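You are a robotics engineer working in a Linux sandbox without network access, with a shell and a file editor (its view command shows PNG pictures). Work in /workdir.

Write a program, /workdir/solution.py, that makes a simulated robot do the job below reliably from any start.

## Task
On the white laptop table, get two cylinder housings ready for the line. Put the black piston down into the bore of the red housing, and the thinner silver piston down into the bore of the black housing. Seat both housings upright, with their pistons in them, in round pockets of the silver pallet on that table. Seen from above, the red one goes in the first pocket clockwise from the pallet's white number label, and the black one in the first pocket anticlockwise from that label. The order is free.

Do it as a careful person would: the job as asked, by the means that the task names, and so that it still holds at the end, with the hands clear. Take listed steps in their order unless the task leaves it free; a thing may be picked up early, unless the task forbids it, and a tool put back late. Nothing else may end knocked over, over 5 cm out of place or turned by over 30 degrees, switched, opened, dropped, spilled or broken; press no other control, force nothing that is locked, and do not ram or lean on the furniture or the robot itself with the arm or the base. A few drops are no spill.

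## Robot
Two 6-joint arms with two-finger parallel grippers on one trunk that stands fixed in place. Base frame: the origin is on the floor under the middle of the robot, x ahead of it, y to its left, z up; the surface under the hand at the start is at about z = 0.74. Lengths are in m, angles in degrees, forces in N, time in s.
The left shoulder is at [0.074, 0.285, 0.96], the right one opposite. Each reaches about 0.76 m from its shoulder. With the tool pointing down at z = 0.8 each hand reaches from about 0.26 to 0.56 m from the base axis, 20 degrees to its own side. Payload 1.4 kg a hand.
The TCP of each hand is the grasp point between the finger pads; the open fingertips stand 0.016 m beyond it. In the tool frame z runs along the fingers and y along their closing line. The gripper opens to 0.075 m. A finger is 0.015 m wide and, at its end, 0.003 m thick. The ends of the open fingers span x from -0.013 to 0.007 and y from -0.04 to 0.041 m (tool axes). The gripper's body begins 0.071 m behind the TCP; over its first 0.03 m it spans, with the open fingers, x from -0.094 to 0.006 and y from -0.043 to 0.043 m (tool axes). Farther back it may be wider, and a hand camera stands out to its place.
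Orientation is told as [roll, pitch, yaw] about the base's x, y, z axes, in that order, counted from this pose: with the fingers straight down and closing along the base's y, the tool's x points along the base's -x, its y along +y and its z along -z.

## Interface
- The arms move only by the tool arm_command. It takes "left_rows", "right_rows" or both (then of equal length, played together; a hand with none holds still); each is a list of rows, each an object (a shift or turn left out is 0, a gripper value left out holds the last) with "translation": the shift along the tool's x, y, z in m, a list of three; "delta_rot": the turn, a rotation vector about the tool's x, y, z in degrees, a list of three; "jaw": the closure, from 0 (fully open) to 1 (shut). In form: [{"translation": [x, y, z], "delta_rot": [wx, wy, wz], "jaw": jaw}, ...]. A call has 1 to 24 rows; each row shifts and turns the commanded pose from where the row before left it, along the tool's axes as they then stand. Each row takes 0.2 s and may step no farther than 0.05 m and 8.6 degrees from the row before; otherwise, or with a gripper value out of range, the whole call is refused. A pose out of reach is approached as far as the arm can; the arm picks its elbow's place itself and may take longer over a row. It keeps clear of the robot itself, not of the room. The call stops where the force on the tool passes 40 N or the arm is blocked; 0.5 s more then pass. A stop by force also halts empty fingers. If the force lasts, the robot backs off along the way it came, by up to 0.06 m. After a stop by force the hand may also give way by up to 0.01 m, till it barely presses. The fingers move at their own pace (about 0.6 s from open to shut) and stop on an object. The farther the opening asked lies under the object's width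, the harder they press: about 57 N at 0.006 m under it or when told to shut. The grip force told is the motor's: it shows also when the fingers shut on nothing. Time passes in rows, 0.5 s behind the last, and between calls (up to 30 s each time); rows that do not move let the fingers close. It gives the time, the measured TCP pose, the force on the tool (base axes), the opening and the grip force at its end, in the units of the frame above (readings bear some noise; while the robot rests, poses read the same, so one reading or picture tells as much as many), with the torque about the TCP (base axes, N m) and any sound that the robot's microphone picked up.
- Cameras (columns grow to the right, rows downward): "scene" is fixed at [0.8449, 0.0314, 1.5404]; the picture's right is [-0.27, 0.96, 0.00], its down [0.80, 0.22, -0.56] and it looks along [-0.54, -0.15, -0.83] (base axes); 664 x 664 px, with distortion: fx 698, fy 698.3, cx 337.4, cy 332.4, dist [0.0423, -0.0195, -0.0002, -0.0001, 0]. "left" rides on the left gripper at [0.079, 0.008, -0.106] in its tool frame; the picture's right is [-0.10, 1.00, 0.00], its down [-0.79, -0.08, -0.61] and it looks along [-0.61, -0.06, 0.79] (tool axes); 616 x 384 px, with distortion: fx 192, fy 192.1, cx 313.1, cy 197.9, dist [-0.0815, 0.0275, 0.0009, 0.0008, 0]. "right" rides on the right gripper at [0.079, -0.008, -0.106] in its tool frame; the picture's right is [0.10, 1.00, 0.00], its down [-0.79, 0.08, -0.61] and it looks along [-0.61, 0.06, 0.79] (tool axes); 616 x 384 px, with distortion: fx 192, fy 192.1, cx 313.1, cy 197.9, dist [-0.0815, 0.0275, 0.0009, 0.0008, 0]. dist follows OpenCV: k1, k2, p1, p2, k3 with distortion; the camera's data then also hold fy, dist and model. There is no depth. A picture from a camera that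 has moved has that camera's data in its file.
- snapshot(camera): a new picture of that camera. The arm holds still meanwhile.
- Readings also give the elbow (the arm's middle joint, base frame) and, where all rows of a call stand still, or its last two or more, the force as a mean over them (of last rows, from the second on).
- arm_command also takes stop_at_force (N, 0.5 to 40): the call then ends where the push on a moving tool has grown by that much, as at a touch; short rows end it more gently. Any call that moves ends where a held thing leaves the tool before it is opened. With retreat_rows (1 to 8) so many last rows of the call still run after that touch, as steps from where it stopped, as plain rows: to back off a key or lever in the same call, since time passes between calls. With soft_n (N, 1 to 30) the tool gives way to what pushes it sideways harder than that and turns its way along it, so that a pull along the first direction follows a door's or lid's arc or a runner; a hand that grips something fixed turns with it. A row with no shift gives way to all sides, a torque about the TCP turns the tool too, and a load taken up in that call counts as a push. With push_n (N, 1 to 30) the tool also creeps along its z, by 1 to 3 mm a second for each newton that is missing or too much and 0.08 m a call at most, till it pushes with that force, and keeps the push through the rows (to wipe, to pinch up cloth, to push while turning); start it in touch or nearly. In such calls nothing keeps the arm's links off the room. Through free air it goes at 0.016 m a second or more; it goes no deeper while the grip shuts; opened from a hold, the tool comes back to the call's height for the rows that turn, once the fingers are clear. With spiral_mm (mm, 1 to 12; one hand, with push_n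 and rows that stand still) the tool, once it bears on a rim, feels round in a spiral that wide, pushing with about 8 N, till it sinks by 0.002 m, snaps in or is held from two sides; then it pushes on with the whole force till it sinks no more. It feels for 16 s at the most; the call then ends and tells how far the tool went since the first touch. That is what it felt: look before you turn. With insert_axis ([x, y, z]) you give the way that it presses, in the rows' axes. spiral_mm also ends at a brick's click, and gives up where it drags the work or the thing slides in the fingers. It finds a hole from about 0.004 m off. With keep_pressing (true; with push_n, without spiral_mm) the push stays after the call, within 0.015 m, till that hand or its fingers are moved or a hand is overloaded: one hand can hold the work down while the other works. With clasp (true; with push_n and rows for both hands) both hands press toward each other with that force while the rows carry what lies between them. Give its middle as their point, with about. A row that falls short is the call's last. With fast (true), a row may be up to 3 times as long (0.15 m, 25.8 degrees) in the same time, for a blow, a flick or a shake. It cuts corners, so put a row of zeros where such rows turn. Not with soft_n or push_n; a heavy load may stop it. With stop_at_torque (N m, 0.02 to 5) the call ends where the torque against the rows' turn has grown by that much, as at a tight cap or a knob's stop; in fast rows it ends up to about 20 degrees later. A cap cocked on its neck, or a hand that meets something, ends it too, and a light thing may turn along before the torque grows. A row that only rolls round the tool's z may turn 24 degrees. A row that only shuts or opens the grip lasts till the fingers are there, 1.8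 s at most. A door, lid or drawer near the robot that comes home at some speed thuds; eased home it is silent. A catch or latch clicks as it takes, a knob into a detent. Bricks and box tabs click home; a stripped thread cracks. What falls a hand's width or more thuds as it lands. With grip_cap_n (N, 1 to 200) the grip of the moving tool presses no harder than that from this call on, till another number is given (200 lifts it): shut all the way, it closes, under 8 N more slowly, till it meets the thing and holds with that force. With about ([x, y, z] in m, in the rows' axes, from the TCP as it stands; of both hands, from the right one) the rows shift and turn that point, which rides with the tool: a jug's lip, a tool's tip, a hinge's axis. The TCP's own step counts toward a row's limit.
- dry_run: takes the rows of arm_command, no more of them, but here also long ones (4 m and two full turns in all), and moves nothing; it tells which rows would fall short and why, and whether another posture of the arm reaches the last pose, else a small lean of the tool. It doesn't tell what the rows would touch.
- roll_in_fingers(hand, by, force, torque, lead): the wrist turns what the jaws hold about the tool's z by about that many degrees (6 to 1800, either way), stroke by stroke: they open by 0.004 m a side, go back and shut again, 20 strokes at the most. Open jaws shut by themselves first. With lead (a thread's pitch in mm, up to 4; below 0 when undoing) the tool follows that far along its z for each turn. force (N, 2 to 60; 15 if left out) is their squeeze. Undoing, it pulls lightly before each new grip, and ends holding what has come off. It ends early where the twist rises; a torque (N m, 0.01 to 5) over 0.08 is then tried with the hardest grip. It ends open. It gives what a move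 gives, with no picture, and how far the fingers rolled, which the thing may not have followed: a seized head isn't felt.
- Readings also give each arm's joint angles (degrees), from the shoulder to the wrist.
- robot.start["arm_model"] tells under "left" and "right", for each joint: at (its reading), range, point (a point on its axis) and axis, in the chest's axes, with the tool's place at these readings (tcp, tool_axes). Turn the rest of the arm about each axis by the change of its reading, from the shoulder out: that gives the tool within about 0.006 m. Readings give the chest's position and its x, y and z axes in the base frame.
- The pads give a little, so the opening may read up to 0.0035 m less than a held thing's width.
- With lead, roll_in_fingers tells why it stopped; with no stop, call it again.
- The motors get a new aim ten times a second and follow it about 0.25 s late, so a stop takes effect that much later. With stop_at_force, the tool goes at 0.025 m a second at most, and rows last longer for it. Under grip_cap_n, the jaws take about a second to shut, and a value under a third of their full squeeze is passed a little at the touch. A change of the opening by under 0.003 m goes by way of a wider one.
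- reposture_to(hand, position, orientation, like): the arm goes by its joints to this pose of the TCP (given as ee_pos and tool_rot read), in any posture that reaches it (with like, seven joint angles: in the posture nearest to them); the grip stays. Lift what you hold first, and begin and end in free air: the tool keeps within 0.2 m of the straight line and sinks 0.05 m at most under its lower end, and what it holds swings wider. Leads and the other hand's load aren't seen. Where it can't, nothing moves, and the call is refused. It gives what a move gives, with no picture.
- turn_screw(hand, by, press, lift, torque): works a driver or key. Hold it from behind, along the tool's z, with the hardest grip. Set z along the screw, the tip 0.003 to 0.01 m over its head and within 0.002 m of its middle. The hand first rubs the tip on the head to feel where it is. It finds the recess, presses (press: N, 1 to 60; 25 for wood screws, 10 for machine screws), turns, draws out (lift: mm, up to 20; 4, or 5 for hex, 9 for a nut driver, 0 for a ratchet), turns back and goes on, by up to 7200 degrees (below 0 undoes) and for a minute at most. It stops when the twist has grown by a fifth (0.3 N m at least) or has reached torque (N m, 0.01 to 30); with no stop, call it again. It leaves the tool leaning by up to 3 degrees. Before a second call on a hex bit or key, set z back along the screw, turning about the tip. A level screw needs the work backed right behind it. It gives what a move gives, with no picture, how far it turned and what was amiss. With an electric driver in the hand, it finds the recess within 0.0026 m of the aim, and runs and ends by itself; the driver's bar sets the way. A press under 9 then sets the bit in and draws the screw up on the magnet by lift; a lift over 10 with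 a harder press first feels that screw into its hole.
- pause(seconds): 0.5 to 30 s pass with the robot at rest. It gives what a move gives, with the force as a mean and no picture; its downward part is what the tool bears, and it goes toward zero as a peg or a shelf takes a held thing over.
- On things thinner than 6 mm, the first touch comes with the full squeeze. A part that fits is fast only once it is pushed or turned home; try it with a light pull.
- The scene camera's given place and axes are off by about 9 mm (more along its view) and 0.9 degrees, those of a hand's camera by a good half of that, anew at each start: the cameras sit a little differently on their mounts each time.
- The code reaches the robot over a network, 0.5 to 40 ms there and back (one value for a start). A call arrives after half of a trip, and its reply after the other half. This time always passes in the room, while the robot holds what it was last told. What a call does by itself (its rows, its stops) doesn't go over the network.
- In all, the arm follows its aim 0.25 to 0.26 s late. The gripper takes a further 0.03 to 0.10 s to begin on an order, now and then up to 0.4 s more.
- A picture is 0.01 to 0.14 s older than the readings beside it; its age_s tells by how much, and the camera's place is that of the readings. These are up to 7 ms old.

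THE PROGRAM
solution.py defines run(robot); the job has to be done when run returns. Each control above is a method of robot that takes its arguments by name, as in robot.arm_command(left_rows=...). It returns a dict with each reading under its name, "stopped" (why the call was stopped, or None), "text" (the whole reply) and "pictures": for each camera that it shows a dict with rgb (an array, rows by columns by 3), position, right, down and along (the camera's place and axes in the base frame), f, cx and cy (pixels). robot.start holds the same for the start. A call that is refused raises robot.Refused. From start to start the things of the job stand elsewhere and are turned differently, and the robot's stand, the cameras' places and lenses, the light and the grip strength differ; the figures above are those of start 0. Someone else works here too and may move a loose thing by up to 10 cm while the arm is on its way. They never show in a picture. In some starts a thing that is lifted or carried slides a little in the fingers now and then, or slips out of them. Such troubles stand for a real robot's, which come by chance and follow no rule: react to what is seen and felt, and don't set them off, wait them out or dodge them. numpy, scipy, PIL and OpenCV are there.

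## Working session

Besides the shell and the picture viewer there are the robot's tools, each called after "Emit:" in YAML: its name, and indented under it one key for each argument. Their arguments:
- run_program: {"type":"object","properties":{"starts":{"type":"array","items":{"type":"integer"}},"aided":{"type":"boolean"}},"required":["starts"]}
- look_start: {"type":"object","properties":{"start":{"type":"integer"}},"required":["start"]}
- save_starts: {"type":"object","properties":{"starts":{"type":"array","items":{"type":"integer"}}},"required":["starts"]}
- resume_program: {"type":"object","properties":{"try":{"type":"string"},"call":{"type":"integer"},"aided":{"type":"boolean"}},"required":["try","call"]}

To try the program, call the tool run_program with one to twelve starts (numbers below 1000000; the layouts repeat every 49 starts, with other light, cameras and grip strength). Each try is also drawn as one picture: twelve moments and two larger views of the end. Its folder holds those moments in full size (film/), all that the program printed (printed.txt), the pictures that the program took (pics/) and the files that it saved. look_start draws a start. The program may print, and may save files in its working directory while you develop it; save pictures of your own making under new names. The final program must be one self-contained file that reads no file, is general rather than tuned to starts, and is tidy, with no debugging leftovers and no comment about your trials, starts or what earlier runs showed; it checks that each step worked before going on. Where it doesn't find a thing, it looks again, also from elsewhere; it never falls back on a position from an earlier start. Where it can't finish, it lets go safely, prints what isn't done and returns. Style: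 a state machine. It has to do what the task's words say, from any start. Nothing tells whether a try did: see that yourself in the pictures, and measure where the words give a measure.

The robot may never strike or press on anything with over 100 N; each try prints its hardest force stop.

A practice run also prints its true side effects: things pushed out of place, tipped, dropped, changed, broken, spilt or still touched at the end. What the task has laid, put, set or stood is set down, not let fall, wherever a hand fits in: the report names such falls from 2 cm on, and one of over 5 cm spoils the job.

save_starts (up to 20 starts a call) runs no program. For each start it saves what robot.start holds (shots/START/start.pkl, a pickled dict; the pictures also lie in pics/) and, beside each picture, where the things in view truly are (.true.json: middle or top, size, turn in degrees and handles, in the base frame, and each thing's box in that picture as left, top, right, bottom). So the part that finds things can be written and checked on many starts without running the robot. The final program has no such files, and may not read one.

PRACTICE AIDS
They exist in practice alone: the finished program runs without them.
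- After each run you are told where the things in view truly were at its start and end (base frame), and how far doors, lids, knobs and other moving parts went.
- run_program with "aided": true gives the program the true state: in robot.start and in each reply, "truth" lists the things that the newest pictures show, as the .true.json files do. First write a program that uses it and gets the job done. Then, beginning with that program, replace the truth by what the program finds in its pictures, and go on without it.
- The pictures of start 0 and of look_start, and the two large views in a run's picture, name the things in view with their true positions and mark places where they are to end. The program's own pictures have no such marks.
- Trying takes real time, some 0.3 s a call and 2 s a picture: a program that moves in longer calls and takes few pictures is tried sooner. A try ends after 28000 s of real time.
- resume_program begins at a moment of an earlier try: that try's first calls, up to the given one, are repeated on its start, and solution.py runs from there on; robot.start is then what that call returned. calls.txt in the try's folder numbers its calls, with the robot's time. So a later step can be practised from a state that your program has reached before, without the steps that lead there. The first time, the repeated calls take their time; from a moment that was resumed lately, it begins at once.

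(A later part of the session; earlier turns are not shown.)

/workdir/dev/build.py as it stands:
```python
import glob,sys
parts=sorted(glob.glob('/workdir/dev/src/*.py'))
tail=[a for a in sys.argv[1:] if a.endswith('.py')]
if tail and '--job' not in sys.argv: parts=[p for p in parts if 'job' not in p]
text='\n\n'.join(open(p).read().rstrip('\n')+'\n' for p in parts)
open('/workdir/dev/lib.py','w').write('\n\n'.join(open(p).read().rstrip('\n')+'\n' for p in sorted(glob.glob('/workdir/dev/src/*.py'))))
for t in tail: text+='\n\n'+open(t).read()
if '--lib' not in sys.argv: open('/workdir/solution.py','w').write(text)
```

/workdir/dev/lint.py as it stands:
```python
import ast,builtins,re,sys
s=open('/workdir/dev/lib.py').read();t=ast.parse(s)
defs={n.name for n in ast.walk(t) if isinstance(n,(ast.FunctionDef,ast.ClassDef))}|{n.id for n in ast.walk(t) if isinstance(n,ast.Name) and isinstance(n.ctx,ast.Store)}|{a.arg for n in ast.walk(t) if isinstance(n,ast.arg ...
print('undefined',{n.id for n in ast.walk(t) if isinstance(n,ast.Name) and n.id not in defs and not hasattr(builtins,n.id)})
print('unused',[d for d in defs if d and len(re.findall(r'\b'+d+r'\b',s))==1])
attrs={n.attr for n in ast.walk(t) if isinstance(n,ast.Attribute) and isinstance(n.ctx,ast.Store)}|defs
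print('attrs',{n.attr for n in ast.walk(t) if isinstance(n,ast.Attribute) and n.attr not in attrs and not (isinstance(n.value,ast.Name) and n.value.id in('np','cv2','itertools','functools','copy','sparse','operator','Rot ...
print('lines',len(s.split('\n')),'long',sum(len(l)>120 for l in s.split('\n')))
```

View /workdir/runs/025_start38/film.png

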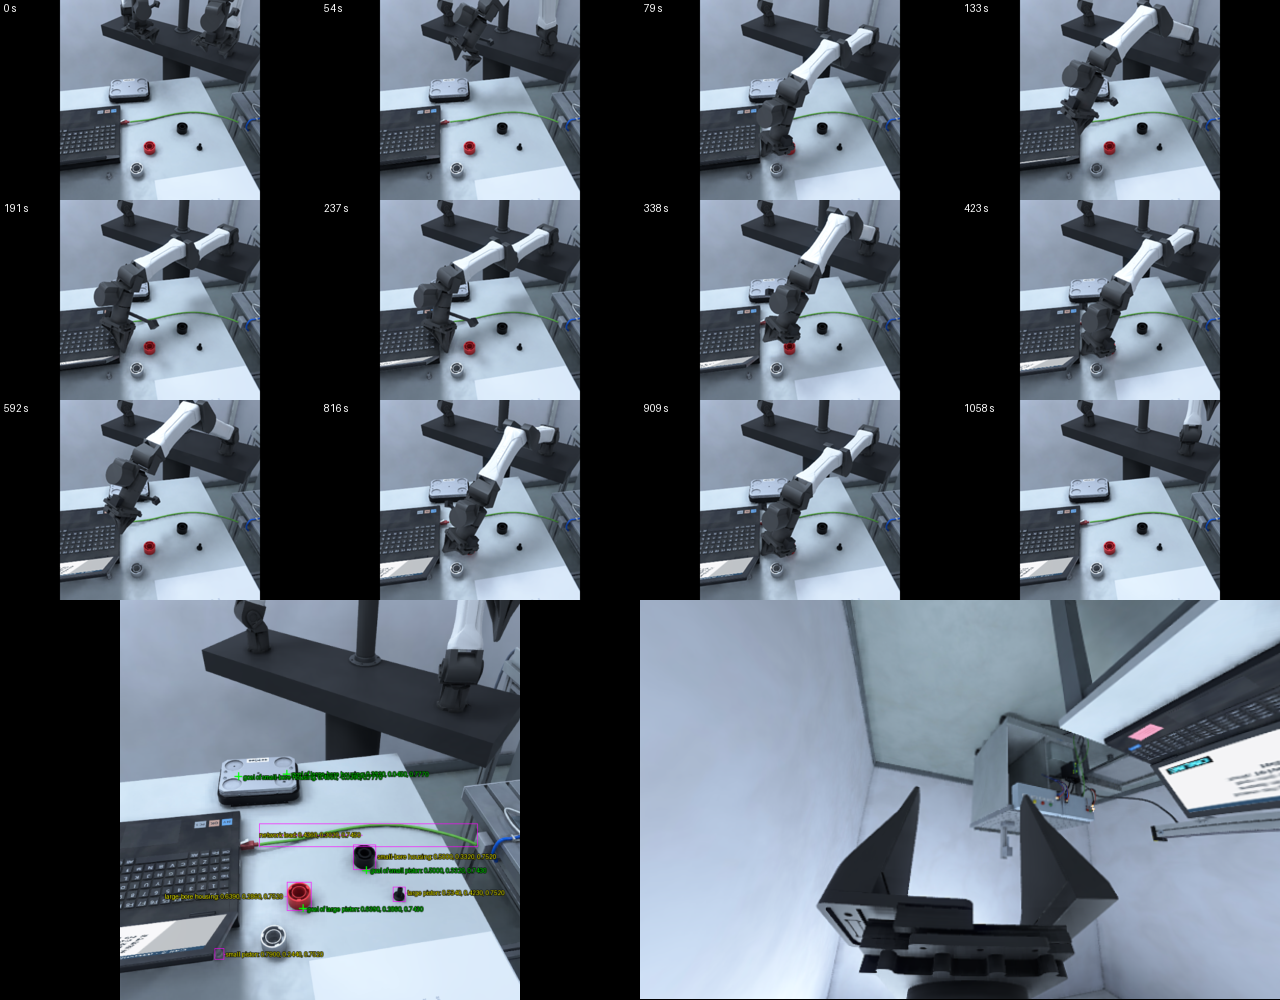

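```bash
cd /workdir/dev; python lint.py | tail -1; cp -r src bak/src_036; python build.py dbg.py --job; rm -f ../runs/02*/log.pkl; df -h /workdir | tail -1
```

```text
lines 2403 long 0
/dev/vda        252G  3.9G   78G   5% /
```

Emit:
run_program:
  starts: [207,208,209,210,211,212,213,214,215,216,217,218]
  aided: true

```text
start 207: the program ran to its end; ended at 204 s after 146 calls; force stops 0; side effects: none; picture: runs/036_start207/film.png
truly, at the start (base frame, m): large piston middle [0.731, -0.168, 0.752], turned -147.0 degrees; housing red top [0.664, -0.234, 0.743], turned -119.0 degrees; small piston middle [0.52, -0.233, 0.752], turned -57.0 degrees; housing black top [0.53, -0.076, 0.743], turned 1.0 degrees; large-bore housing middle [0.664, -0.234, 0.752], turned -129.0 degrees; fourth pocket of pallet 04 top [0.435, 0.167, 0.777], turned 173.0 degrees; small-bore housing middle [0.53, -0.076, 0.752], turned 95.0 degrees; second pocket of pallet 04 top [0.422, 0.057, 0.777], turned 173.0 degrees; network plug tab middle [0.379, -0.215, 0.765], turned to -0.0 degrees (shut 0.0, open 18.0); network plug middle [0.379, -0.214, 0.754], turned -137.0 degrees; laptop middle [0.263, -0.378, 0.752], turned -137.0 degrees; large-bore housing middle [0.552, -0.339, 0.752], turned 135.0 degrees; laptop lid middle [0.394, -0.518, 0.869], turned to 125.1 degrees (shut 0.0, open 135.0); carrier pallet middle [0.462, 0.107, 0.76], turned 173.0 degrees; network lead middle [0.549, -0.046, 0.745]
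truly, at the end (base frame, m): large piston middle [0.439, 0.172, 0.792], turned -101.0 degrees; housing red top [0.439, 0.173, 0.78], turned -80.0 degrees; small piston middle [0.423, 0.063, 0.792], turned -15.0 degrees; housing black top [0.423, 0.063, 0.78], turned 67.0 degrees; large-bore housing middle [0.439, 0.173, 0.789], turned -90.0 degrees; fourth pocket of pallet 04 top [0.44, 0.173, 0.777], turned 172.0 degrees; small-bore housing middle [0.423, 0.063, 0.789], turned 161.0 degrees; second pocket of pallet 04 top [0.424, 0.063, 0.777], turned 172.0 degrees; laptop lid middle [0.394, -0.518, 0.869], turned to 125.1 degrees (shut 0.0, open 135.0); laptop middle [0.263, -0.378, 0.752], turned -137.0 degrees; network plug tab middle [0.379, -0.215, 0.765], turned to -0.0 degrees (shut 0.0, open 18.0); network plug middle [0.379, -0.214, 0.754], turned -137.0 degrees
truly, parts that move: network plug tab turns from 0 (shut) to 18 (open) degrees: -0 at the start, -0 to -0 on the way, -0 at the end; laptop lid turns from 0 (shut) to 135 (open) degrees: 125.1 at the start, 125.1 to 125.1 on the way, 125.1 at the end; air pressure knob turns from 0 (shut) to 240 (open) degrees: 180 at the start, 180 to 180 on the way, 180 at the end
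Done: both housings are in their pockets, each with its piston.

start 208: the program ran to its end; ended at 233 s after 151 calls; force stops 0; side effects: none; picture: runs/036_start208/film.png
truly, at the start (base frame, m): large piston middle [0.648, -0.264, 0.752], turned 23.0 degrees; housing red top [0.574, -0.338, 0.743], turned 12.0 degrees; small piston middle [0.561, -0.239, 0.752], turned 180.0 degrees; housing black top [0.459, -0.113, 0.76], turned -149.0 degrees; large-bore housing middle [0.574, -0.338, 0.752], turned 2.0 degrees; fourth pocket of pallet 04 top [0.414, 0.03, 0.777], turned 135.0 degrees; small-bore housing middle [0.464, -0.121, 0.76], turned -149.0 degrees; second pocket of pallet 04 top [0.335, -0.048, 0.777], turned 135.0 degrees; network plug tab middle [0.379, -0.285, 0.765], turned to -0.0 degrees (shut 0.0, open 18.0); network plug middle [0.379, -0.285, 0.754], turned -137.0 degrees; carrier pallet middle [0.398, -0.033, 0.76], turned 135.0 degrees; laptop middle [0.263, -0.448, 0.752], turned -137.0 degrees; network lead middle [0.549, -0.116, 0.745]; large-bore housing middle [0.552, -0.41, 0.752], turned 135.0 degrees; laptop lid middle [0.394, -0.588, 0.869], turned to 125.1 degrees (shut 0.0, open 135.0)
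truly, at the end (base frame, m): large piston middle [0.417, 0.033, 0.792], turned 63.0 degrees; housing red top [0.417, 0.034, 0.78], turned 57.0 degrees; small piston middle [0.337, -0.042, 0.792], turned -141.0 degrees; housing black top [0.337, -0.042, 0.78], turned -33.0 degrees; large-bore housing middle [0.417, 0.034, 0.789], turned 47.0 degrees; fourth pocket of pallet 04 top [0.418, 0.034, 0.777], turned 133.0 degrees; small-bore housing middle [0.337, -0.042, 0.789], turned 61.0 degrees; second pocket of pallet 04 top [0.338, -0.042, 0.777], turned 133.0 degrees; laptop lid middle [0.394, -0.588, 0.869], turned to 125.2 degrees (shut 0.0, open 135.0); laptop middle [0.263, -0.448, 0.752], turned -137.0 degrees; network plug tab middle [0.379, -0.285, 0.765], turned to -0.0 degrees (shut 0.0, open 18.0); network plug middle [0.379, -0.285, 0.754], turned -137.0 degrees
truly, parts that move: network plug tab turns from 0 (shut) to 18 (open) degrees: -0 at the start, -0 to -0 on the way, -0 at the end; laptop lid turns from 0 (shut) to 135 (open) degrees: 125.1 at the start, 125.1 to 125.2 on the way, 125.2 at the end; air pressure knob turns from 0 (shut) to 240 (open) degrees: 180 at the start, 180 to 180 on the way, 180 at the end
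Done: both housings are in their pockets, each with its piston.

start 209: the program ran to its end; ended at 190 s after 139 calls; force stops 0; side effects: none; picture: runs/036_start209/film.png
truly, at the start (base frame, m): large piston middle [0.665, -0.218, 0.752], turned 80.0 degrees; housing red top [0.606, -0.366, 0.743], turned 146.0 degrees; small piston middle [0.546, -0.392, 0.752], turned -152.0 degrees; housing black top [0.52, -0.346, 0.743], turned -142.0 degrees; large-bore housing middle [0.606, -0.366, 0.752], turned 136.0 degrees; fourth pocket of pallet 04 top [0.39, -0.13, 0.777], turned -13.0 degrees; small-bore housing middle [0.52, -0.346, 0.752], turned -48.0 degrees; second pocket of pallet 04 top [0.415, -0.022, 0.777], turned -13.0 degrees; network plug tab middle [0.344, -0.321, 0.765], turned to -0.0 degrees (shut 0.0, open 18.0); network plug middle [0.344, -0.32, 0.754], turned -137.0 degrees; laptop middle [0.228, -0.484, 0.752], turned -137.0 degrees; laptop lid middle [0.358, -0.624, 0.869], turned to 125.1 degrees (shut 0.0, open 135.0); large-bore housing middle [0.516, -0.445, 0.752], turned 135.0 degrees; carrier pallet middle [0.369, -0.068, 0.76], turned -13.0 degrees; network lead middle [0.514, -0.152, 0.745]; emergency stop middle [0.573, 0.707, 0.87], slid to 0.0 (shut 0.0, open 0.007)
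truly, at the end (base frame, m): large piston middle [0.389, -0.13, 0.792], turned 105.0 degrees; housing red top [0.389, -0.13, 0.78], turned -180.0 degrees; small piston middle [0.414, -0.022, 0.792], turned -97.0 degrees; housing black top [0.414, -0.022, 0.78], turned -121.0 degrees; large-bore housing middle [0.389, -0.13, 0.789], turned 170.0 degrees; fourth pocket of pallet 04 top [0.39, -0.13, 0.777], turned -13.0 degrees; small-bore housing middle [0.414, -0.022, 0.789], turned -27.0 degrees; second pocket of pallet 04 top [0.415, -0.022, 0.777], turned -13.0 degrees; laptop lid middle [0.358, -0.624, 0.869], turned to 125.1 degrees (shut 0.0, open 135.0); laptop middle [0.228, -0.484, 0.752], turned -137.0 degrees; network plug tab middle [0.344, -0.321, 0.765], turned to -0.0 degrees (shut 0.0, open 18.0); network plug middle [0.344, -0.32, 0.754], turned -137.0 degrees
truly, parts that move: network plug tab turns from 0 (shut) to 18 (open) degrees: -0 at the start, -0 to -0 on the way, -0 at the end; laptop lid turns from 0 (shut) to 135 (open) degrees: 125.1 at the start, 125.1 to 125.1 on the way, 125.1 at the end; emergency stop slides from 0 (shut) to 7 (open) mm: 0 at the start, 0 to 0 on the way, 0 at the end; air pressure knob turns from 0 (shut) to 240 (open) degrees: 180 at the start, 180 to 180 on the way, 180 at the end
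Done: both housings are in their pockets, each with its piston.

start 210: the program ran to its end; ended at 205 s after 152 calls; force stops 0; side effects: none; picture: runs/036_start210/film.png
truly, at the start (base frame, m): large piston middle [0.656, -0.337, 0.752], turned 42.0 degrees; housing red top [0.699, -0.248, 0.743], turned -151.0 degrees; small piston middle [0.461, -0.345, 0.752], turned 99.0 degrees; housing black top [0.525, -0.177, 0.743], turned -62.0 degrees; large-bore housing middle [0.699, -0.248, 0.752], turned -161.0 degrees; fourth pocket of pallet 04 top [0.385, -0.025, 0.777], turned 142.0 degrees; small-bore housing middle [0.525, -0.177, 0.752], turned 32.0 degrees; second pocket of pallet 04 top [0.316, -0.112, 0.777], turned 142.0 degrees; network plug tab middle [0.379, -0.285, 0.765], turned to -0.0 degrees (shut 0.0, open 18.0); network plug middle [0.379, -0.285, 0.754], turned -137.0 degrees; carrier pallet middle [0.377, -0.09, 0.76], turned 142.0 degrees; laptop middle [0.263, -0.448, 0.752], turned -137.0 degrees; network lead middle [0.549, -0.116, 0.745]; laptop lid middle [0.394, -0.588, 0.869], turned to 125.1 degrees (shut 0.0, open 135.0); large-bore housing middle [0.552, -0.41, 0.752], turned 135.0 degrees
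truly, at the end (base frame, m): large piston middle [0.384, -0.026, 0.792], turned 88.0 degrees; housing red top [0.384, -0.025, 0.78], turned -117.0 degrees; small piston middle [0.315, -0.112, 0.792], turned 169.0 degrees; housing black top [0.315, -0.112, 0.78], turned -39.0 degrees; large-bore housing middle [0.384, -0.025, 0.789], turned -127.0 degrees; fourth pocket of pallet 04 top [0.385, -0.025, 0.777], turned 142.0 degrees; small-bore housing middle [0.315, -0.112, 0.789], turned 55.0 degrees; second pocket of pallet 04 top [0.316, -0.112, 0.777], turned 142.0 degrees; laptop lid middle [0.394, -0.588, 0.869], turned to 125.1 degrees (shut 0.0, open 135.0); laptop middle [0.263, -0.448, 0.752], turned -137.0 degrees; network plug tab middle [0.379, -0.285, 0.765], turned to -0.0 degrees (shut 0.0, open 18.0); network plug middle [0.379, -0.285, 0.754], turned -137.0 degrees
truly, parts that move: network plug tab turns from 0 (shut) to 18 (open) degrees: -0 at the start, -0 to -0 on the way, -0 at the end; laptop lid turns from 0 (shut) to 135 (open) degrees: 125.1 at the start, 125.1 to 125.1 on the way, 125.1 at the end; air pressure knob turns from 0 (shut) to 240 (open) degrees: 180 at the start, 180 to 180 on the way, 180 at the end
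Done: both housings are in their pockets, each with its piston.

start 211: the program ran to its end; ended at 331 s after 210 calls; force stops 0; side effects: none; picture: runs/036_start211/film.png
truly, at the start (base frame, m): large piston middle [0.557, -0.174, 0.752], turned -127.0 degrees; housing red top [0.663, -0.218, 0.743], turned 17.0 degrees; small piston middle [0.597, -0.378, 0.752], turned 112.0 degrees; housing black top [0.377, -0.137, 0.76], turned -53.0 degrees; large-bore housing middle [0.663, -0.218, 0.752], turned 7.0 degrees; fourth pocket of pallet 04 top [0.479, 0.162, 0.777], turned 113.0 degrees; small-bore housing middle [0.385, -0.132, 0.76], turned -53.0 degrees; second pocket of pallet 04 top [0.376, 0.119, 0.777], turned 113.0 degrees; network plug tab middle [0.379, -0.215, 0.765], turned to -0.0 degrees (shut 0.0, open 18.0); network plug middle [0.379, -0.214, 0.754], turned -137.0 degrees; carrier pallet middle [0.44, 0.109, 0.76], turned 113.0 degrees; laptop middle [0.263, -0.378, 0.752], turned -137.0 degrees; laptop lid middle [0.394, -0.518, 0.869], turned to 125.1 degrees (shut 0.0, open 135.0); large-bore housing middle [0.552, -0.339, 0.752], turned 135.0 degrees; network lead middle [0.549, -0.046, 0.745]
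truly, at the end (base frame, m): large piston middle [0.478, 0.161, 0.792], turned -96.0 degrees; housing red top [0.478, 0.162, 0.78], turned 119.0 degrees; small piston middle [0.377, 0.119, 0.792], turned -160.0 degrees; housing black top [0.376, 0.119, 0.78], turned -142.0 degrees; large-bore housing middle [0.478, 0.162, 0.789], turned 109.0 degrees; fourth pocket of pallet 04 top [0.479, 0.162, 0.777], turned 112.0 degrees; small-bore housing middle [0.376, 0.119, 0.789], turned -48.0 degrees; second pocket of pallet 04 top [0.376, 0.119, 0.777], turned 112.0 degrees; laptop lid middle [0.394, -0.518, 0.869], turned to 125.1 degrees (shut 0.0, open 135.0); laptop middle [0.263, -0.378, 0.752], turned -137.0 degrees; network plug tab middle [0.379, -0.215, 0.765], turned to -0.0 degrees (shut 0.0, open 18.0)
truly, parts that move: network plug tab turns from 0 (shut) to 18 (open) degrees: -0 at the start, -0 to -0 on the way, -0 at the end; laptop lid turns from 0 (shut) to 135 (open) degrees: 125.1 at the start, 125.1 to 125.1 on the way, 125.1 at the end; air pressure knob turns from 0 (shut) to 240 (open) degrees: 180 at the start, 180 to 180 on the way, 180 at the end
Done: both housings are in their pockets, each with its piston.

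start 212: the program ran to its end; ended at 208 s after 147 calls; force stops 0; side effects: none; picture: runs/036_start212/film.png
truly, at the start (base frame, m): large piston middle [0.619, -0.306, 0.752], turned -139.0 degrees; housing red top [0.602, -0.226, 0.743], turned -127.0 degrees; small piston middle [0.5, -0.332, 0.752], turned 22.0 degrees; housing black top [0.491, -0.238, 0.743], turned -146.0 degrees; large-bore housing middle [0.602, -0.226, 0.752], turned -137.0 degrees; fourth pocket of pallet 04 top [0.433, -0.056, 0.777], turned 48.0 degrees; small-bore housing middle [0.491, -0.238, 0.752], turned -52.0 degrees; second pocket of pallet 04 top [0.351, 0.018, 0.777], turned 48.0 degrees; network plug tab middle [0.344, -0.321, 0.765], turned to -0.0 degrees (shut 0.0, open 18.0); network plug middle [0.344, -0.32, 0.754], turned -137.0 degrees; carrier pallet middle [0.369, -0.044, 0.76], turned 48.0 degrees; network lead middle [0.514, -0.152, 0.745]; laptop middle [0.228, -0.484, 0.752], turned -137.0 degrees; large-bore housing middle [0.516, -0.445, 0.752], turned 135.0 degrees; laptop lid middle [0.358, -0.624, 0.869], turned to 125.1 degrees (shut 0.0, open 135.0)
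truly, at the end (base frame, m): large piston middle [0.432, -0.056, 0.792], turned -109.0 degrees; housing red top [0.433, -0.056, 0.78], turned -97.0 degrees; small piston middle [0.35, 0.018, 0.792], turned 87.0 degrees; housing black top [0.35, 0.018, 0.78], turned -173.0 degrees; large-bore housing middle [0.433, -0.056, 0.789], turned -107.0 degrees; fourth pocket of pallet 04 top [0.434, -0.056, 0.777], turned 48.0 degrees; small-bore housing middle [0.35, 0.018, 0.789], turned -79.0 degrees; second pocket of pallet 04 top [0.351, 0.018, 0.777], turned 48.0 degrees; laptop lid middle [0.358, -0.624, 0.869], turned to 125.1 degrees (shut 0.0, open 135.0); laptop middle [0.228, -0.484, 0.752], turned -137.0 degrees; network plug tab middle [0.344, -0.321, 0.765], turned to -0.0 degrees (shut 0.0, open 18.0); network plug middle [0.344, -0.32, 0.754], turned -137.0 degrees
truly, parts that move: network plug tab turns from 0 (shut) to 18 (open) degrees: -0 at the start, -0 to -0 on the way, -0 at the end; laptop lid turns from 0 (shut) to 135 (open) degrees: 125.1 at the start, 125.1 to 125.1 on the way, 125.1 at the end; air pressure knob turns from 0 (shut) to 240 (open) degrees: 180 at the start, 180 to 180 on the way, 180 at the end; pressure needle turns from 0 (shut) to 240 (open) degrees: 180.1 at the start, 180.1 to 180.1 on the way, 180.1 at the end
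Done: both housings are in their pockets, each with its piston.

start 213: the program ran to its end; ended at 281 s after 171 calls; force stops 0; side effects: none; picture: runs/036_start213/film.png
truly, at the start (base frame, m): large piston middle [0.618, -0.303, 0.752], turned 169.0 degrees; housing red top [0.524, -0.284, 0.743], turned 147.0 degrees; small piston middle [0.477, -0.419, 0.752], turned -40.0 degrees; housing black top [0.464, -0.256, 0.743], turned -4.0 degrees; large-bore housing middle [0.524, -0.284, 0.752], turned 137.0 degrees; fourth pocket of pallet 04 top [0.343, -0.027, 0.777], turned -93.0 degrees; small-bore housing middle [0.464, -0.256, 0.752], turned 90.0 degrees; second pocket of pallet 04 top [0.453, -0.033, 0.777], turned -93.0 degrees; carrier pallet middle [0.4, 0.004, 0.76], turned -93.0 degrees; network plug tab middle [0.344, -0.25, 0.765], turned to -0.0 degrees (shut 0.0, open 18.0); network plug middle [0.344, -0.25, 0.754], turned -137.0 degrees; laptop middle [0.228, -0.413, 0.752], turned -137.0 degrees; laptop lid middle [0.358, -0.553, 0.869], turned to 125.1 degrees (shut 0.0, open 135.0); network lead middle [0.514, -0.081, 0.745]; large-bore housing middle [0.516, -0.375, 0.752], turned 135.0 degrees
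truly, at the end (base frame, m): large piston middle [0.342, -0.027, 0.792], turned -147.0 degrees; housing red top [0.342, -0.028, 0.78], turned -169.0 degrees; small piston middle [0.454, -0.032, 0.792], turned -55.0 degrees; housing black top [0.454, -0.032, 0.78], turned 28.0 degrees; large-bore housing middle [0.342, -0.028, 0.789], turned -179.0 degrees; fourth pocket of pallet 04 top [0.343, -0.027, 0.777], turned -93.0 degrees; small-bore housing middle [0.454, -0.032, 0.789], turned 122.0 degrees; second pocket of pallet 04 top [0.454, -0.032, 0.777], turned -93.0 degrees; laptop lid middle [0.358, -0.553, 0.869], turned to 125.1 degrees (shut 0.0, open 135.0); laptop middle [0.228, -0.413, 0.752], turned -137.0 degrees; network plug tab middle [0.344, -0.25, 0.765], turned to -0.0 degrees (shut 0.0, open 18.0); network plug middle [0.344, -0.25, 0.754], turned -137.0 degrees
truly, parts that move: network plug tab turns from 0 (shut) to 18 (open) degrees: -0 at the start, -0 to -0 on the way, -0 at the end; laptop lid turns from 0 (shut) to 135 (open) degrees: 125.1 at the start, 81.3 to 125.7 on the way, 125.1 at the end; air pressure knob turns from 0 (shut) to 240 (open) degrees: 180 at the start, 180 to 180 on the way, 180 at the end
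Done: both housings are in their pockets, each with its piston.

start 214: the program ran to its end; ended at 216 s after 152 calls; force stops 0; side effects: none; picture: runs/036_start214/film.png
truly, at the start (base frame, m): large piston middle [0.626, -0.19, 0.752], turned -130.0 degrees; housing red top [0.608, -0.253, 0.743], turned -1.0 degrees; small piston middle [0.433, -0.387, 0.752], turned 5.0 degrees; housing black top [0.372, -0.251, 0.743], turned 87.0 degrees; large-bore housing middle [0.608, -0.253, 0.752], turned -11.0 degrees; fourth pocket of pallet 04 top [0.375, -0.122, 0.777], turned 10.0 degrees; small-bore housing middle [0.372, -0.251, 0.752], turned -179.0 degrees; second pocket of pallet 04 top [0.356, -0.013, 0.777], turned 10.0 degrees; network plug tab middle [0.308, -0.285, 0.765], turned to -0.0 degrees (shut 0.0, open 18.0); network plug middle [0.309, -0.285, 0.754], turned -137.0 degrees; laptop middle [0.192, -0.448, 0.752], turned -137.0 degrees; carrier pallet middle [0.332, -0.073, 0.76], turned 10.0 degrees; large-bore housing middle [0.481, -0.41, 0.752], turned 135.0 degrees; laptop lid middle [0.323, -0.588, 0.869], turned to 125.1 degrees (shut 0.0, open 135.0); network lead middle [0.479, -0.116, 0.745]; air shut-off valve middle [0.727, 0.55, 0.853], turned to 90.0 degrees (shut 0.0, open 90.0)
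truly, at the end (base frame, m): large piston middle [0.374, -0.122, 0.792], turned -119.0 degrees; housing red top [0.374, -0.122, 0.78], turned 26.0 degrees; small piston middle [0.356, -0.014, 0.792], turned 45.0 degrees; housing black top [0.355, -0.014, 0.78], turned -154.0 degrees; large-bore housing middle [0.374, -0.122, 0.789], turned 16.0 degrees; fourth pocket of pallet 04 top [0.375, -0.122, 0.777], turned 10.0 degrees; small-bore housing middle [0.355, -0.014, 0.789], turned -60.0 degrees; second pocket of pallet 04 top [0.356, -0.013, 0.777], turned 10.0 degrees; laptop lid middle [0.323, -0.588, 0.869], turned to 125.1 degrees (shut 0.0, open 135.0); laptop middle [0.192, -0.448, 0.752], turned -137.0 degrees; network plug middle [0.309, -0.285, 0.754], turned -137.0 degrees; large-bore housing middle [0.481, -0.41, 0.752], turned 135.0 degrees
truly, parts that move: network plug tab turns from 0 (shut) to 18 (open) degrees: -0 at the start, -0 to -0 on the way, -0 at the end; laptop lid turns from 0 (shut) to 135 (open) degrees: 125.1 at the start, 125.1 to 125.1 on the way, 125.1 at the end; air shut-off valve turns from 0 (shut) to 90 (open) degrees: 90 at the start, 90 to 90 on the way, 90 at the end; emergency stop slides from 0 (shut) to 7 (open) mm: 0 at the start, 0 to 0 on the way, 0 at the end; main switch turns from 0 (shut) to 90 (open) degrees: 90 at the start, 90 to 90 on the way, 90 at the end; colour check key slides from 0 (shut) to 4 (open) mm: -0 at the start, -0 to -0 on the way, -0 at the end; air pressure knob turns from 0 (shut) to 240 (open) degrees: 180 at the start, 180 to 180 on the way, 180 at the end
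Done: both housings are in their pockets, each with its piston.

start 215: the program ran to its end; ended at 210 s after 154 calls; force stops 0; side effects: none; picture: runs/036_start215/film.png
truly, at the start (base frame, m): large piston middle [0.708, -0.111, 0.752], turned -32.0 degrees; housing red top [0.589, -0.226, 0.743], turned 47.0 degrees; small piston middle [0.566, -0.32, 0.752], turned -136.0 degrees; housing black top [0.653, -0.263, 0.743], turned 96.0 degrees; large-bore housing middle [0.589, -0.226, 0.752], turned 37.0 degrees; fourth pocket of pallet 04 top [0.491, -0.006, 0.777], turned 35.0 degrees; small-bore housing middle [0.653, -0.263, 0.752], turned -170.0 degrees; second pocket of pallet 04 top [0.428, 0.086, 0.777], turned 35.0 degrees; carrier pallet middle [0.431, 0.021, 0.76], turned 35.0 degrees; network plug tab middle [0.414, -0.25, 0.765], turned to -0.0 degrees (shut 0.0, open 18.0); network plug middle [0.415, -0.25, 0.754], turned -137.0 degrees; laptop middle [0.298, -0.413, 0.752], turned -137.0 degrees; laptop lid middle [0.429, -0.553, 0.869], turned to 125.1 degrees (shut 0.0, open 135.0); network lead middle [0.585, -0.081, 0.745]; large-bore housing middle [0.587, -0.375, 0.752], turned 135.0 degrees
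truly, at the end (base frame, m): large piston middle [0.49, -0.007, 0.792], turned -13.0 degrees; housing red top [0.49, -0.006, 0.78], turned 89.0 degrees; small piston middle [0.428, 0.085, 0.792], turned -86.0 degrees; housing black top [0.428, 0.085, 0.78], turned 139.0 degrees; large-bore housing middle [0.49, -0.006, 0.789], turned 79.0 degrees; fourth pocket of pallet 04 top [0.491, -0.005, 0.777], turned 34.0 degrees; small-bore housing middle [0.428, 0.085, 0.789], turned -127.0 degrees; second pocket of pallet 04 top [0.429, 0.086, 0.777], turned 34.0 degrees; laptop lid middle [0.429, -0.553, 0.869], turned to 125.1 degrees (shut 0.0, open 135.0); laptop middle [0.298, -0.413, 0.752], turned -137.0 degrees; network plug tab middle [0.414, -0.25, 0.765], turned to -0.0 degrees (shut 0.0, open 18.0); network plug middle [0.415, -0.25, 0.754], turned -137.0 degrees
truly, parts that move: network plug tab turns from 0 (shut) to 18 (open) degrees: -0 at the start, -0 to -0 on the way, -0 at the end; laptop lid turns from 0 (shut) to 135 (open) degrees: 125.1 at the start, 125.1 to 125.1 on the way, 125.1 at the end; air pressure knob turns from 0 (shut) to 240 (open) degrees: 180 at the start, 180 to 180 on the way, 180 at the end
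Done: both housings are in their pockets, each with its piston.

start 216: the program ran to its end; ended at 195 s after 141 calls; force stops 0; side effects: none; picture: runs/036_start216/film.png
truly, at the start (base frame, m): large piston middle [0.564, -0.272, 0.752], turned 21.0 degrees; housing red top [0.629, -0.158, 0.743], turned 103.0 degrees; small piston middle [0.455, -0.298, 0.752], turned 140.0 degrees; housing black top [0.416, -0.124, 0.743], turned -118.0 degrees; large-bore housing middle [0.629, -0.158, 0.752], turned 93.0 degrees; fourth pocket of pallet 04 top [0.328, 0.034, 0.777], turned 149.0 degrees; small-bore housing middle [0.416, -0.124, 0.752], turned -24.0 degrees; second pocket of pallet 04 top [0.271, -0.061, 0.777], turned 149.0 degrees; network plug tab middle [0.308, -0.215, 0.765], turned to -0.0 degrees (shut 0.0, open 18.0); network plug middle [0.309, -0.214, 0.754], turned -137.0 degrees; carrier pallet middle [0.328, -0.031, 0.76], turned 149.0 degrees; laptop middle [0.192, -0.378, 0.752], turned -137.0 degrees; laptop lid middle [0.323, -0.518, 0.869], turned to 125.1 degrees (shut 0.0, open 135.0); large-bore housing middle [0.481, -0.339, 0.752], turned 135.0 degrees; network lead middle [0.479, -0.045, 0.745]; charging lead middle [0.334, -0.618, 0.745]
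truly, at the end (base frame, m): large piston middle [0.328, 0.034, 0.792], turned 76.0 degrees; housing red top [0.328, 0.033, 0.78], turned 141.0 degrees; small piston middle [0.271, -0.061, 0.792], turned -155.0 degrees; housing black top [0.271, -0.061, 0.78], turned -37.0 degrees; large-bore housing middle [0.328, 0.033, 0.789], turned 131.0 degrees; fourth pocket of pallet 04 top [0.328, 0.034, 0.777], turned 149.0 degrees; small-bore housing middle [0.271, -0.061, 0.789], turned 57.0 degrees; second pocket of pallet 04 top [0.271, -0.061, 0.777], turned 149.0 degrees; laptop lid middle [0.323, -0.518, 0.869], turned to 125.2 degrees (shut 0.0, open 135.0); laptop middle [0.192, -0.378, 0.752], turned -137.0 degrees; network plug tab middle [0.308, -0.215, 0.765], turned to -0.0 degrees (shut 0.0, open 18.0); network plug middle [0.309, -0.214, 0.754], turned -137.0 degrees; charging lead middle [0.334, -0.618, 0.745]; large-bore housing middle [0.481, -0.339, 0.752], turned 135.0 degrees
truly, parts that move: network plug tab turns from 0 (shut) to 18 (open) degrees: -0 at the start, -0 to -0 on the way, -0 at the end; laptop lid turns from 0 (shut) to 135 (open) degrees: 125.1 at the start, 125.1 to 125.2 on the way, 125.2 at the end; air pressure knob turns from 0 (shut) to 240 (open) degrees: 180 at the start, 180 to 180 on the way, 180 at the end
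Done: both housings are in their pockets, each with its piston.

start 217: the program ran to its end; ended at 194 s after 140 calls; force stops 0; side effects: none; picture: runs/036_start217/film.png
truly, at the start (base frame, m): large piston middle [0.695, -0.196, 0.752], turned 26.0 degrees; housing red top [0.635, -0.264, 0.743], turned 109.0 degrees; small piston middle [0.485, -0.28, 0.752], turned 26.0 degrees; housing black top [0.418, -0.258, 0.743], turned 121.0 degrees; large-bore housing middle [0.635, -0.264, 0.752], turned 99.0 degrees; fourth pocket of pallet 04 top [0.369, 0.028, 0.777], turned -106.0 degrees; small-bore housing middle [0.418, -0.258, 0.752], turned -145.0 degrees; second pocket of pallet 04 top [0.476, -0.002, 0.777], turned -106.0 degrees; carrier pallet middle [0.432, 0.046, 0.76], turned -106.0 degrees; network plug tab middle [0.344, -0.25, 0.765], turned to -0.0 degrees (shut 0.0, open 18.0); network plug middle [0.344, -0.25, 0.754], turned -137.0 degrees; laptop middle [0.228, -0.413, 0.752], turned -137.0 degrees; laptop lid middle [0.358, -0.553, 0.869], turned to 125.1 degrees (shut 0.0, open 135.0); network lead middle [0.514, -0.081, 0.745]; large-bore housing middle [0.516, -0.375, 0.752], turned 135.0 degrees
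truly, at the end (base frame, m): large piston middle [0.372, 0.028, 0.792], turned 64.0 degrees; housing red top [0.371, 0.028, 0.78], turned 148.0 degrees; small piston middle [0.479, 0.0, 0.792], turned 47.0 degrees; housing black top [0.479, 0.0, 0.78], turned 149.0 degrees; large-bore housing middle [0.371, 0.028, 0.789], turned 138.0 degrees; fourth pocket of pallet 04 top [0.372, 0.028, 0.777], turned -104.0 degrees; small-bore housing middle [0.479, 0.0, 0.789], turned -117.0 degrees; second pocket of pallet 04 top [0.479, 0.001, 0.777], turned -104.0 degrees; laptop lid middle [0.358, -0.553, 0.869], turned to 125.1 degrees (shut 0.0, open 135.0); laptop middle [0.228, -0.413, 0.752], turned -137.0 degrees; network plug tab middle [0.344, -0.25, 0.765], turned to -0.0 degrees (shut 0.0, open 18.0); network plug middle [0.344, -0.25, 0.754], turned -137.0 degrees
truly, parts that move: network plug tab turns from 0 (shut) to 18 (open) degrees: -0 at the start, -0 to -0 on the way, -0 at the end; laptop lid turns from 0 (shut) to 135 (open) degrees: 125.1 at the start, 125.1 to 125.1 on the way, 125.1 at the end; air pressure knob turns from 0 (shut) to 240 (open) degrees: 180 at the start, 180 to 180 on the way, 180 at the end
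Done: both housings are in their pockets, each with its piston.

start 218: the program ran to its end; ended at 195 s after 134 calls; force stops 0; side effects: none; picture: runs/036_start218/film.png
truly, at the start (base frame, m): large piston middle [0.576, -0.152, 0.752], turned 97.0 degrees; housing red top [0.513, -0.32, 0.743], turned -126.0 degrees; small piston middle [0.447, -0.346, 0.752], turned -133.0 degrees; housing black top [0.373, -0.25, 0.743], turned 172.0 degrees; large-bore housing middle [0.513, -0.32, 0.752], turned -136.0 degrees; fourth pocket of pallet 04 top [0.255, 0.019, 0.777], turned -174.0 degrees; small-bore housing middle [0.373, -0.25, 0.752], turned -94.0 degrees; second pocket of pallet 04 top [0.267, -0.091, 0.777], turned -174.0 degrees; network plug tab middle [0.308, -0.285, 0.765], turned to -0.0 degrees (shut 0.0, open 18.0); network plug middle [0.309, -0.285, 0.754], turned -137.0 degrees; large-bore housing middle [0.481, -0.41, 0.752], turned 135.0 degrees; laptop lid middle [0.323, -0.588, 0.869], turned to 125.1 degrees (shut 0.0, open 135.0); laptop middle [0.192, -0.448, 0.752], turned -137.0 degrees; network lead middle [0.479, -0.116, 0.745]; carrier pallet middle [0.295, -0.033, 0.76], turned -174.0 degrees; air shut-off valve middle [0.727, 0.55, 0.853], turned to 90.0 degrees (shut 0.0, open 90.0)
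truly, at the end (base frame, m): large piston middle [0.255, 0.017, 0.792], turned 149.0 degrees; housing red top [0.255, 0.018, 0.78], turned -54.0 degrees; small piston middle [0.267, -0.092, 0.792], turned -64.0 degrees; housing black top [0.266, -0.092, 0.78], turned -99.0 degrees; large-bore housing middle [0.255, 0.018, 0.789], turned -64.0 degrees; fourth pocket of pallet 04 top [0.255, 0.019, 0.777], turned -174.0 degrees; small-bore housing middle [0.266, -0.092, 0.789], turned -5.0 degrees; second pocket of pallet 04 top [0.267, -0.091, 0.777], turned -174.0 degrees; laptop lid middle [0.323, -0.588, 0.869], turned to 125.1 degrees (shut 0.0, open 135.0); laptop middle [0.192, -0.448, 0.752], turned -137.0 degrees; network plug tab middle [0.308, -0.285, 0.765], turned to -0.0 degrees (shut 0.0, open 18.0); network plug middle [0.309, -0.285, 0.754], turned -137.0 degrees; large-bore housing middle [0.481, -0.41, 0.752], turned 135.0 degrees
truly, parts that move: network plug tab turns from 0 (shut) to 18 (open) degrees: -0 at the start, -0 to -0 on the way, -0 at the end; laptop lid turns from 0 (shut) to 135 (open) degrees: 125.1 at the start, 125.1 to 125.1 on the way, 125.1 at the end; air shut-off valve turns from 0 (shut) to 90 (open) degrees: 90 at the start, 90 to 90 on the way, 90 at the end; emergency stop slides from 0 (shut) to 7 (open) mm: 0 at the start, 0 to 0 on the way, 0 at the end; main switch turns from 0 (shut) to 90 (open) degrees: 90 at the start, 90 to 90 on the way, 90 at the end; colour check key slides from 0 (shut) to 4 (open) mm: -0 at the start, -0 to -0 on the way, -0 at the end; air pressure knob turns from 0 (shut) to 240 (open) degrees: 180 at the start, 180 to 180 on the way, 180 at the end
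Done: both housings are in their pockets, each with its piston.
```

```bash
cd /workdir/dev; nproc; free -g | head -2
```

```text
2
               total        used        free      shared  buff/cache   available
Mem:               3           0           3           0           0           3
```

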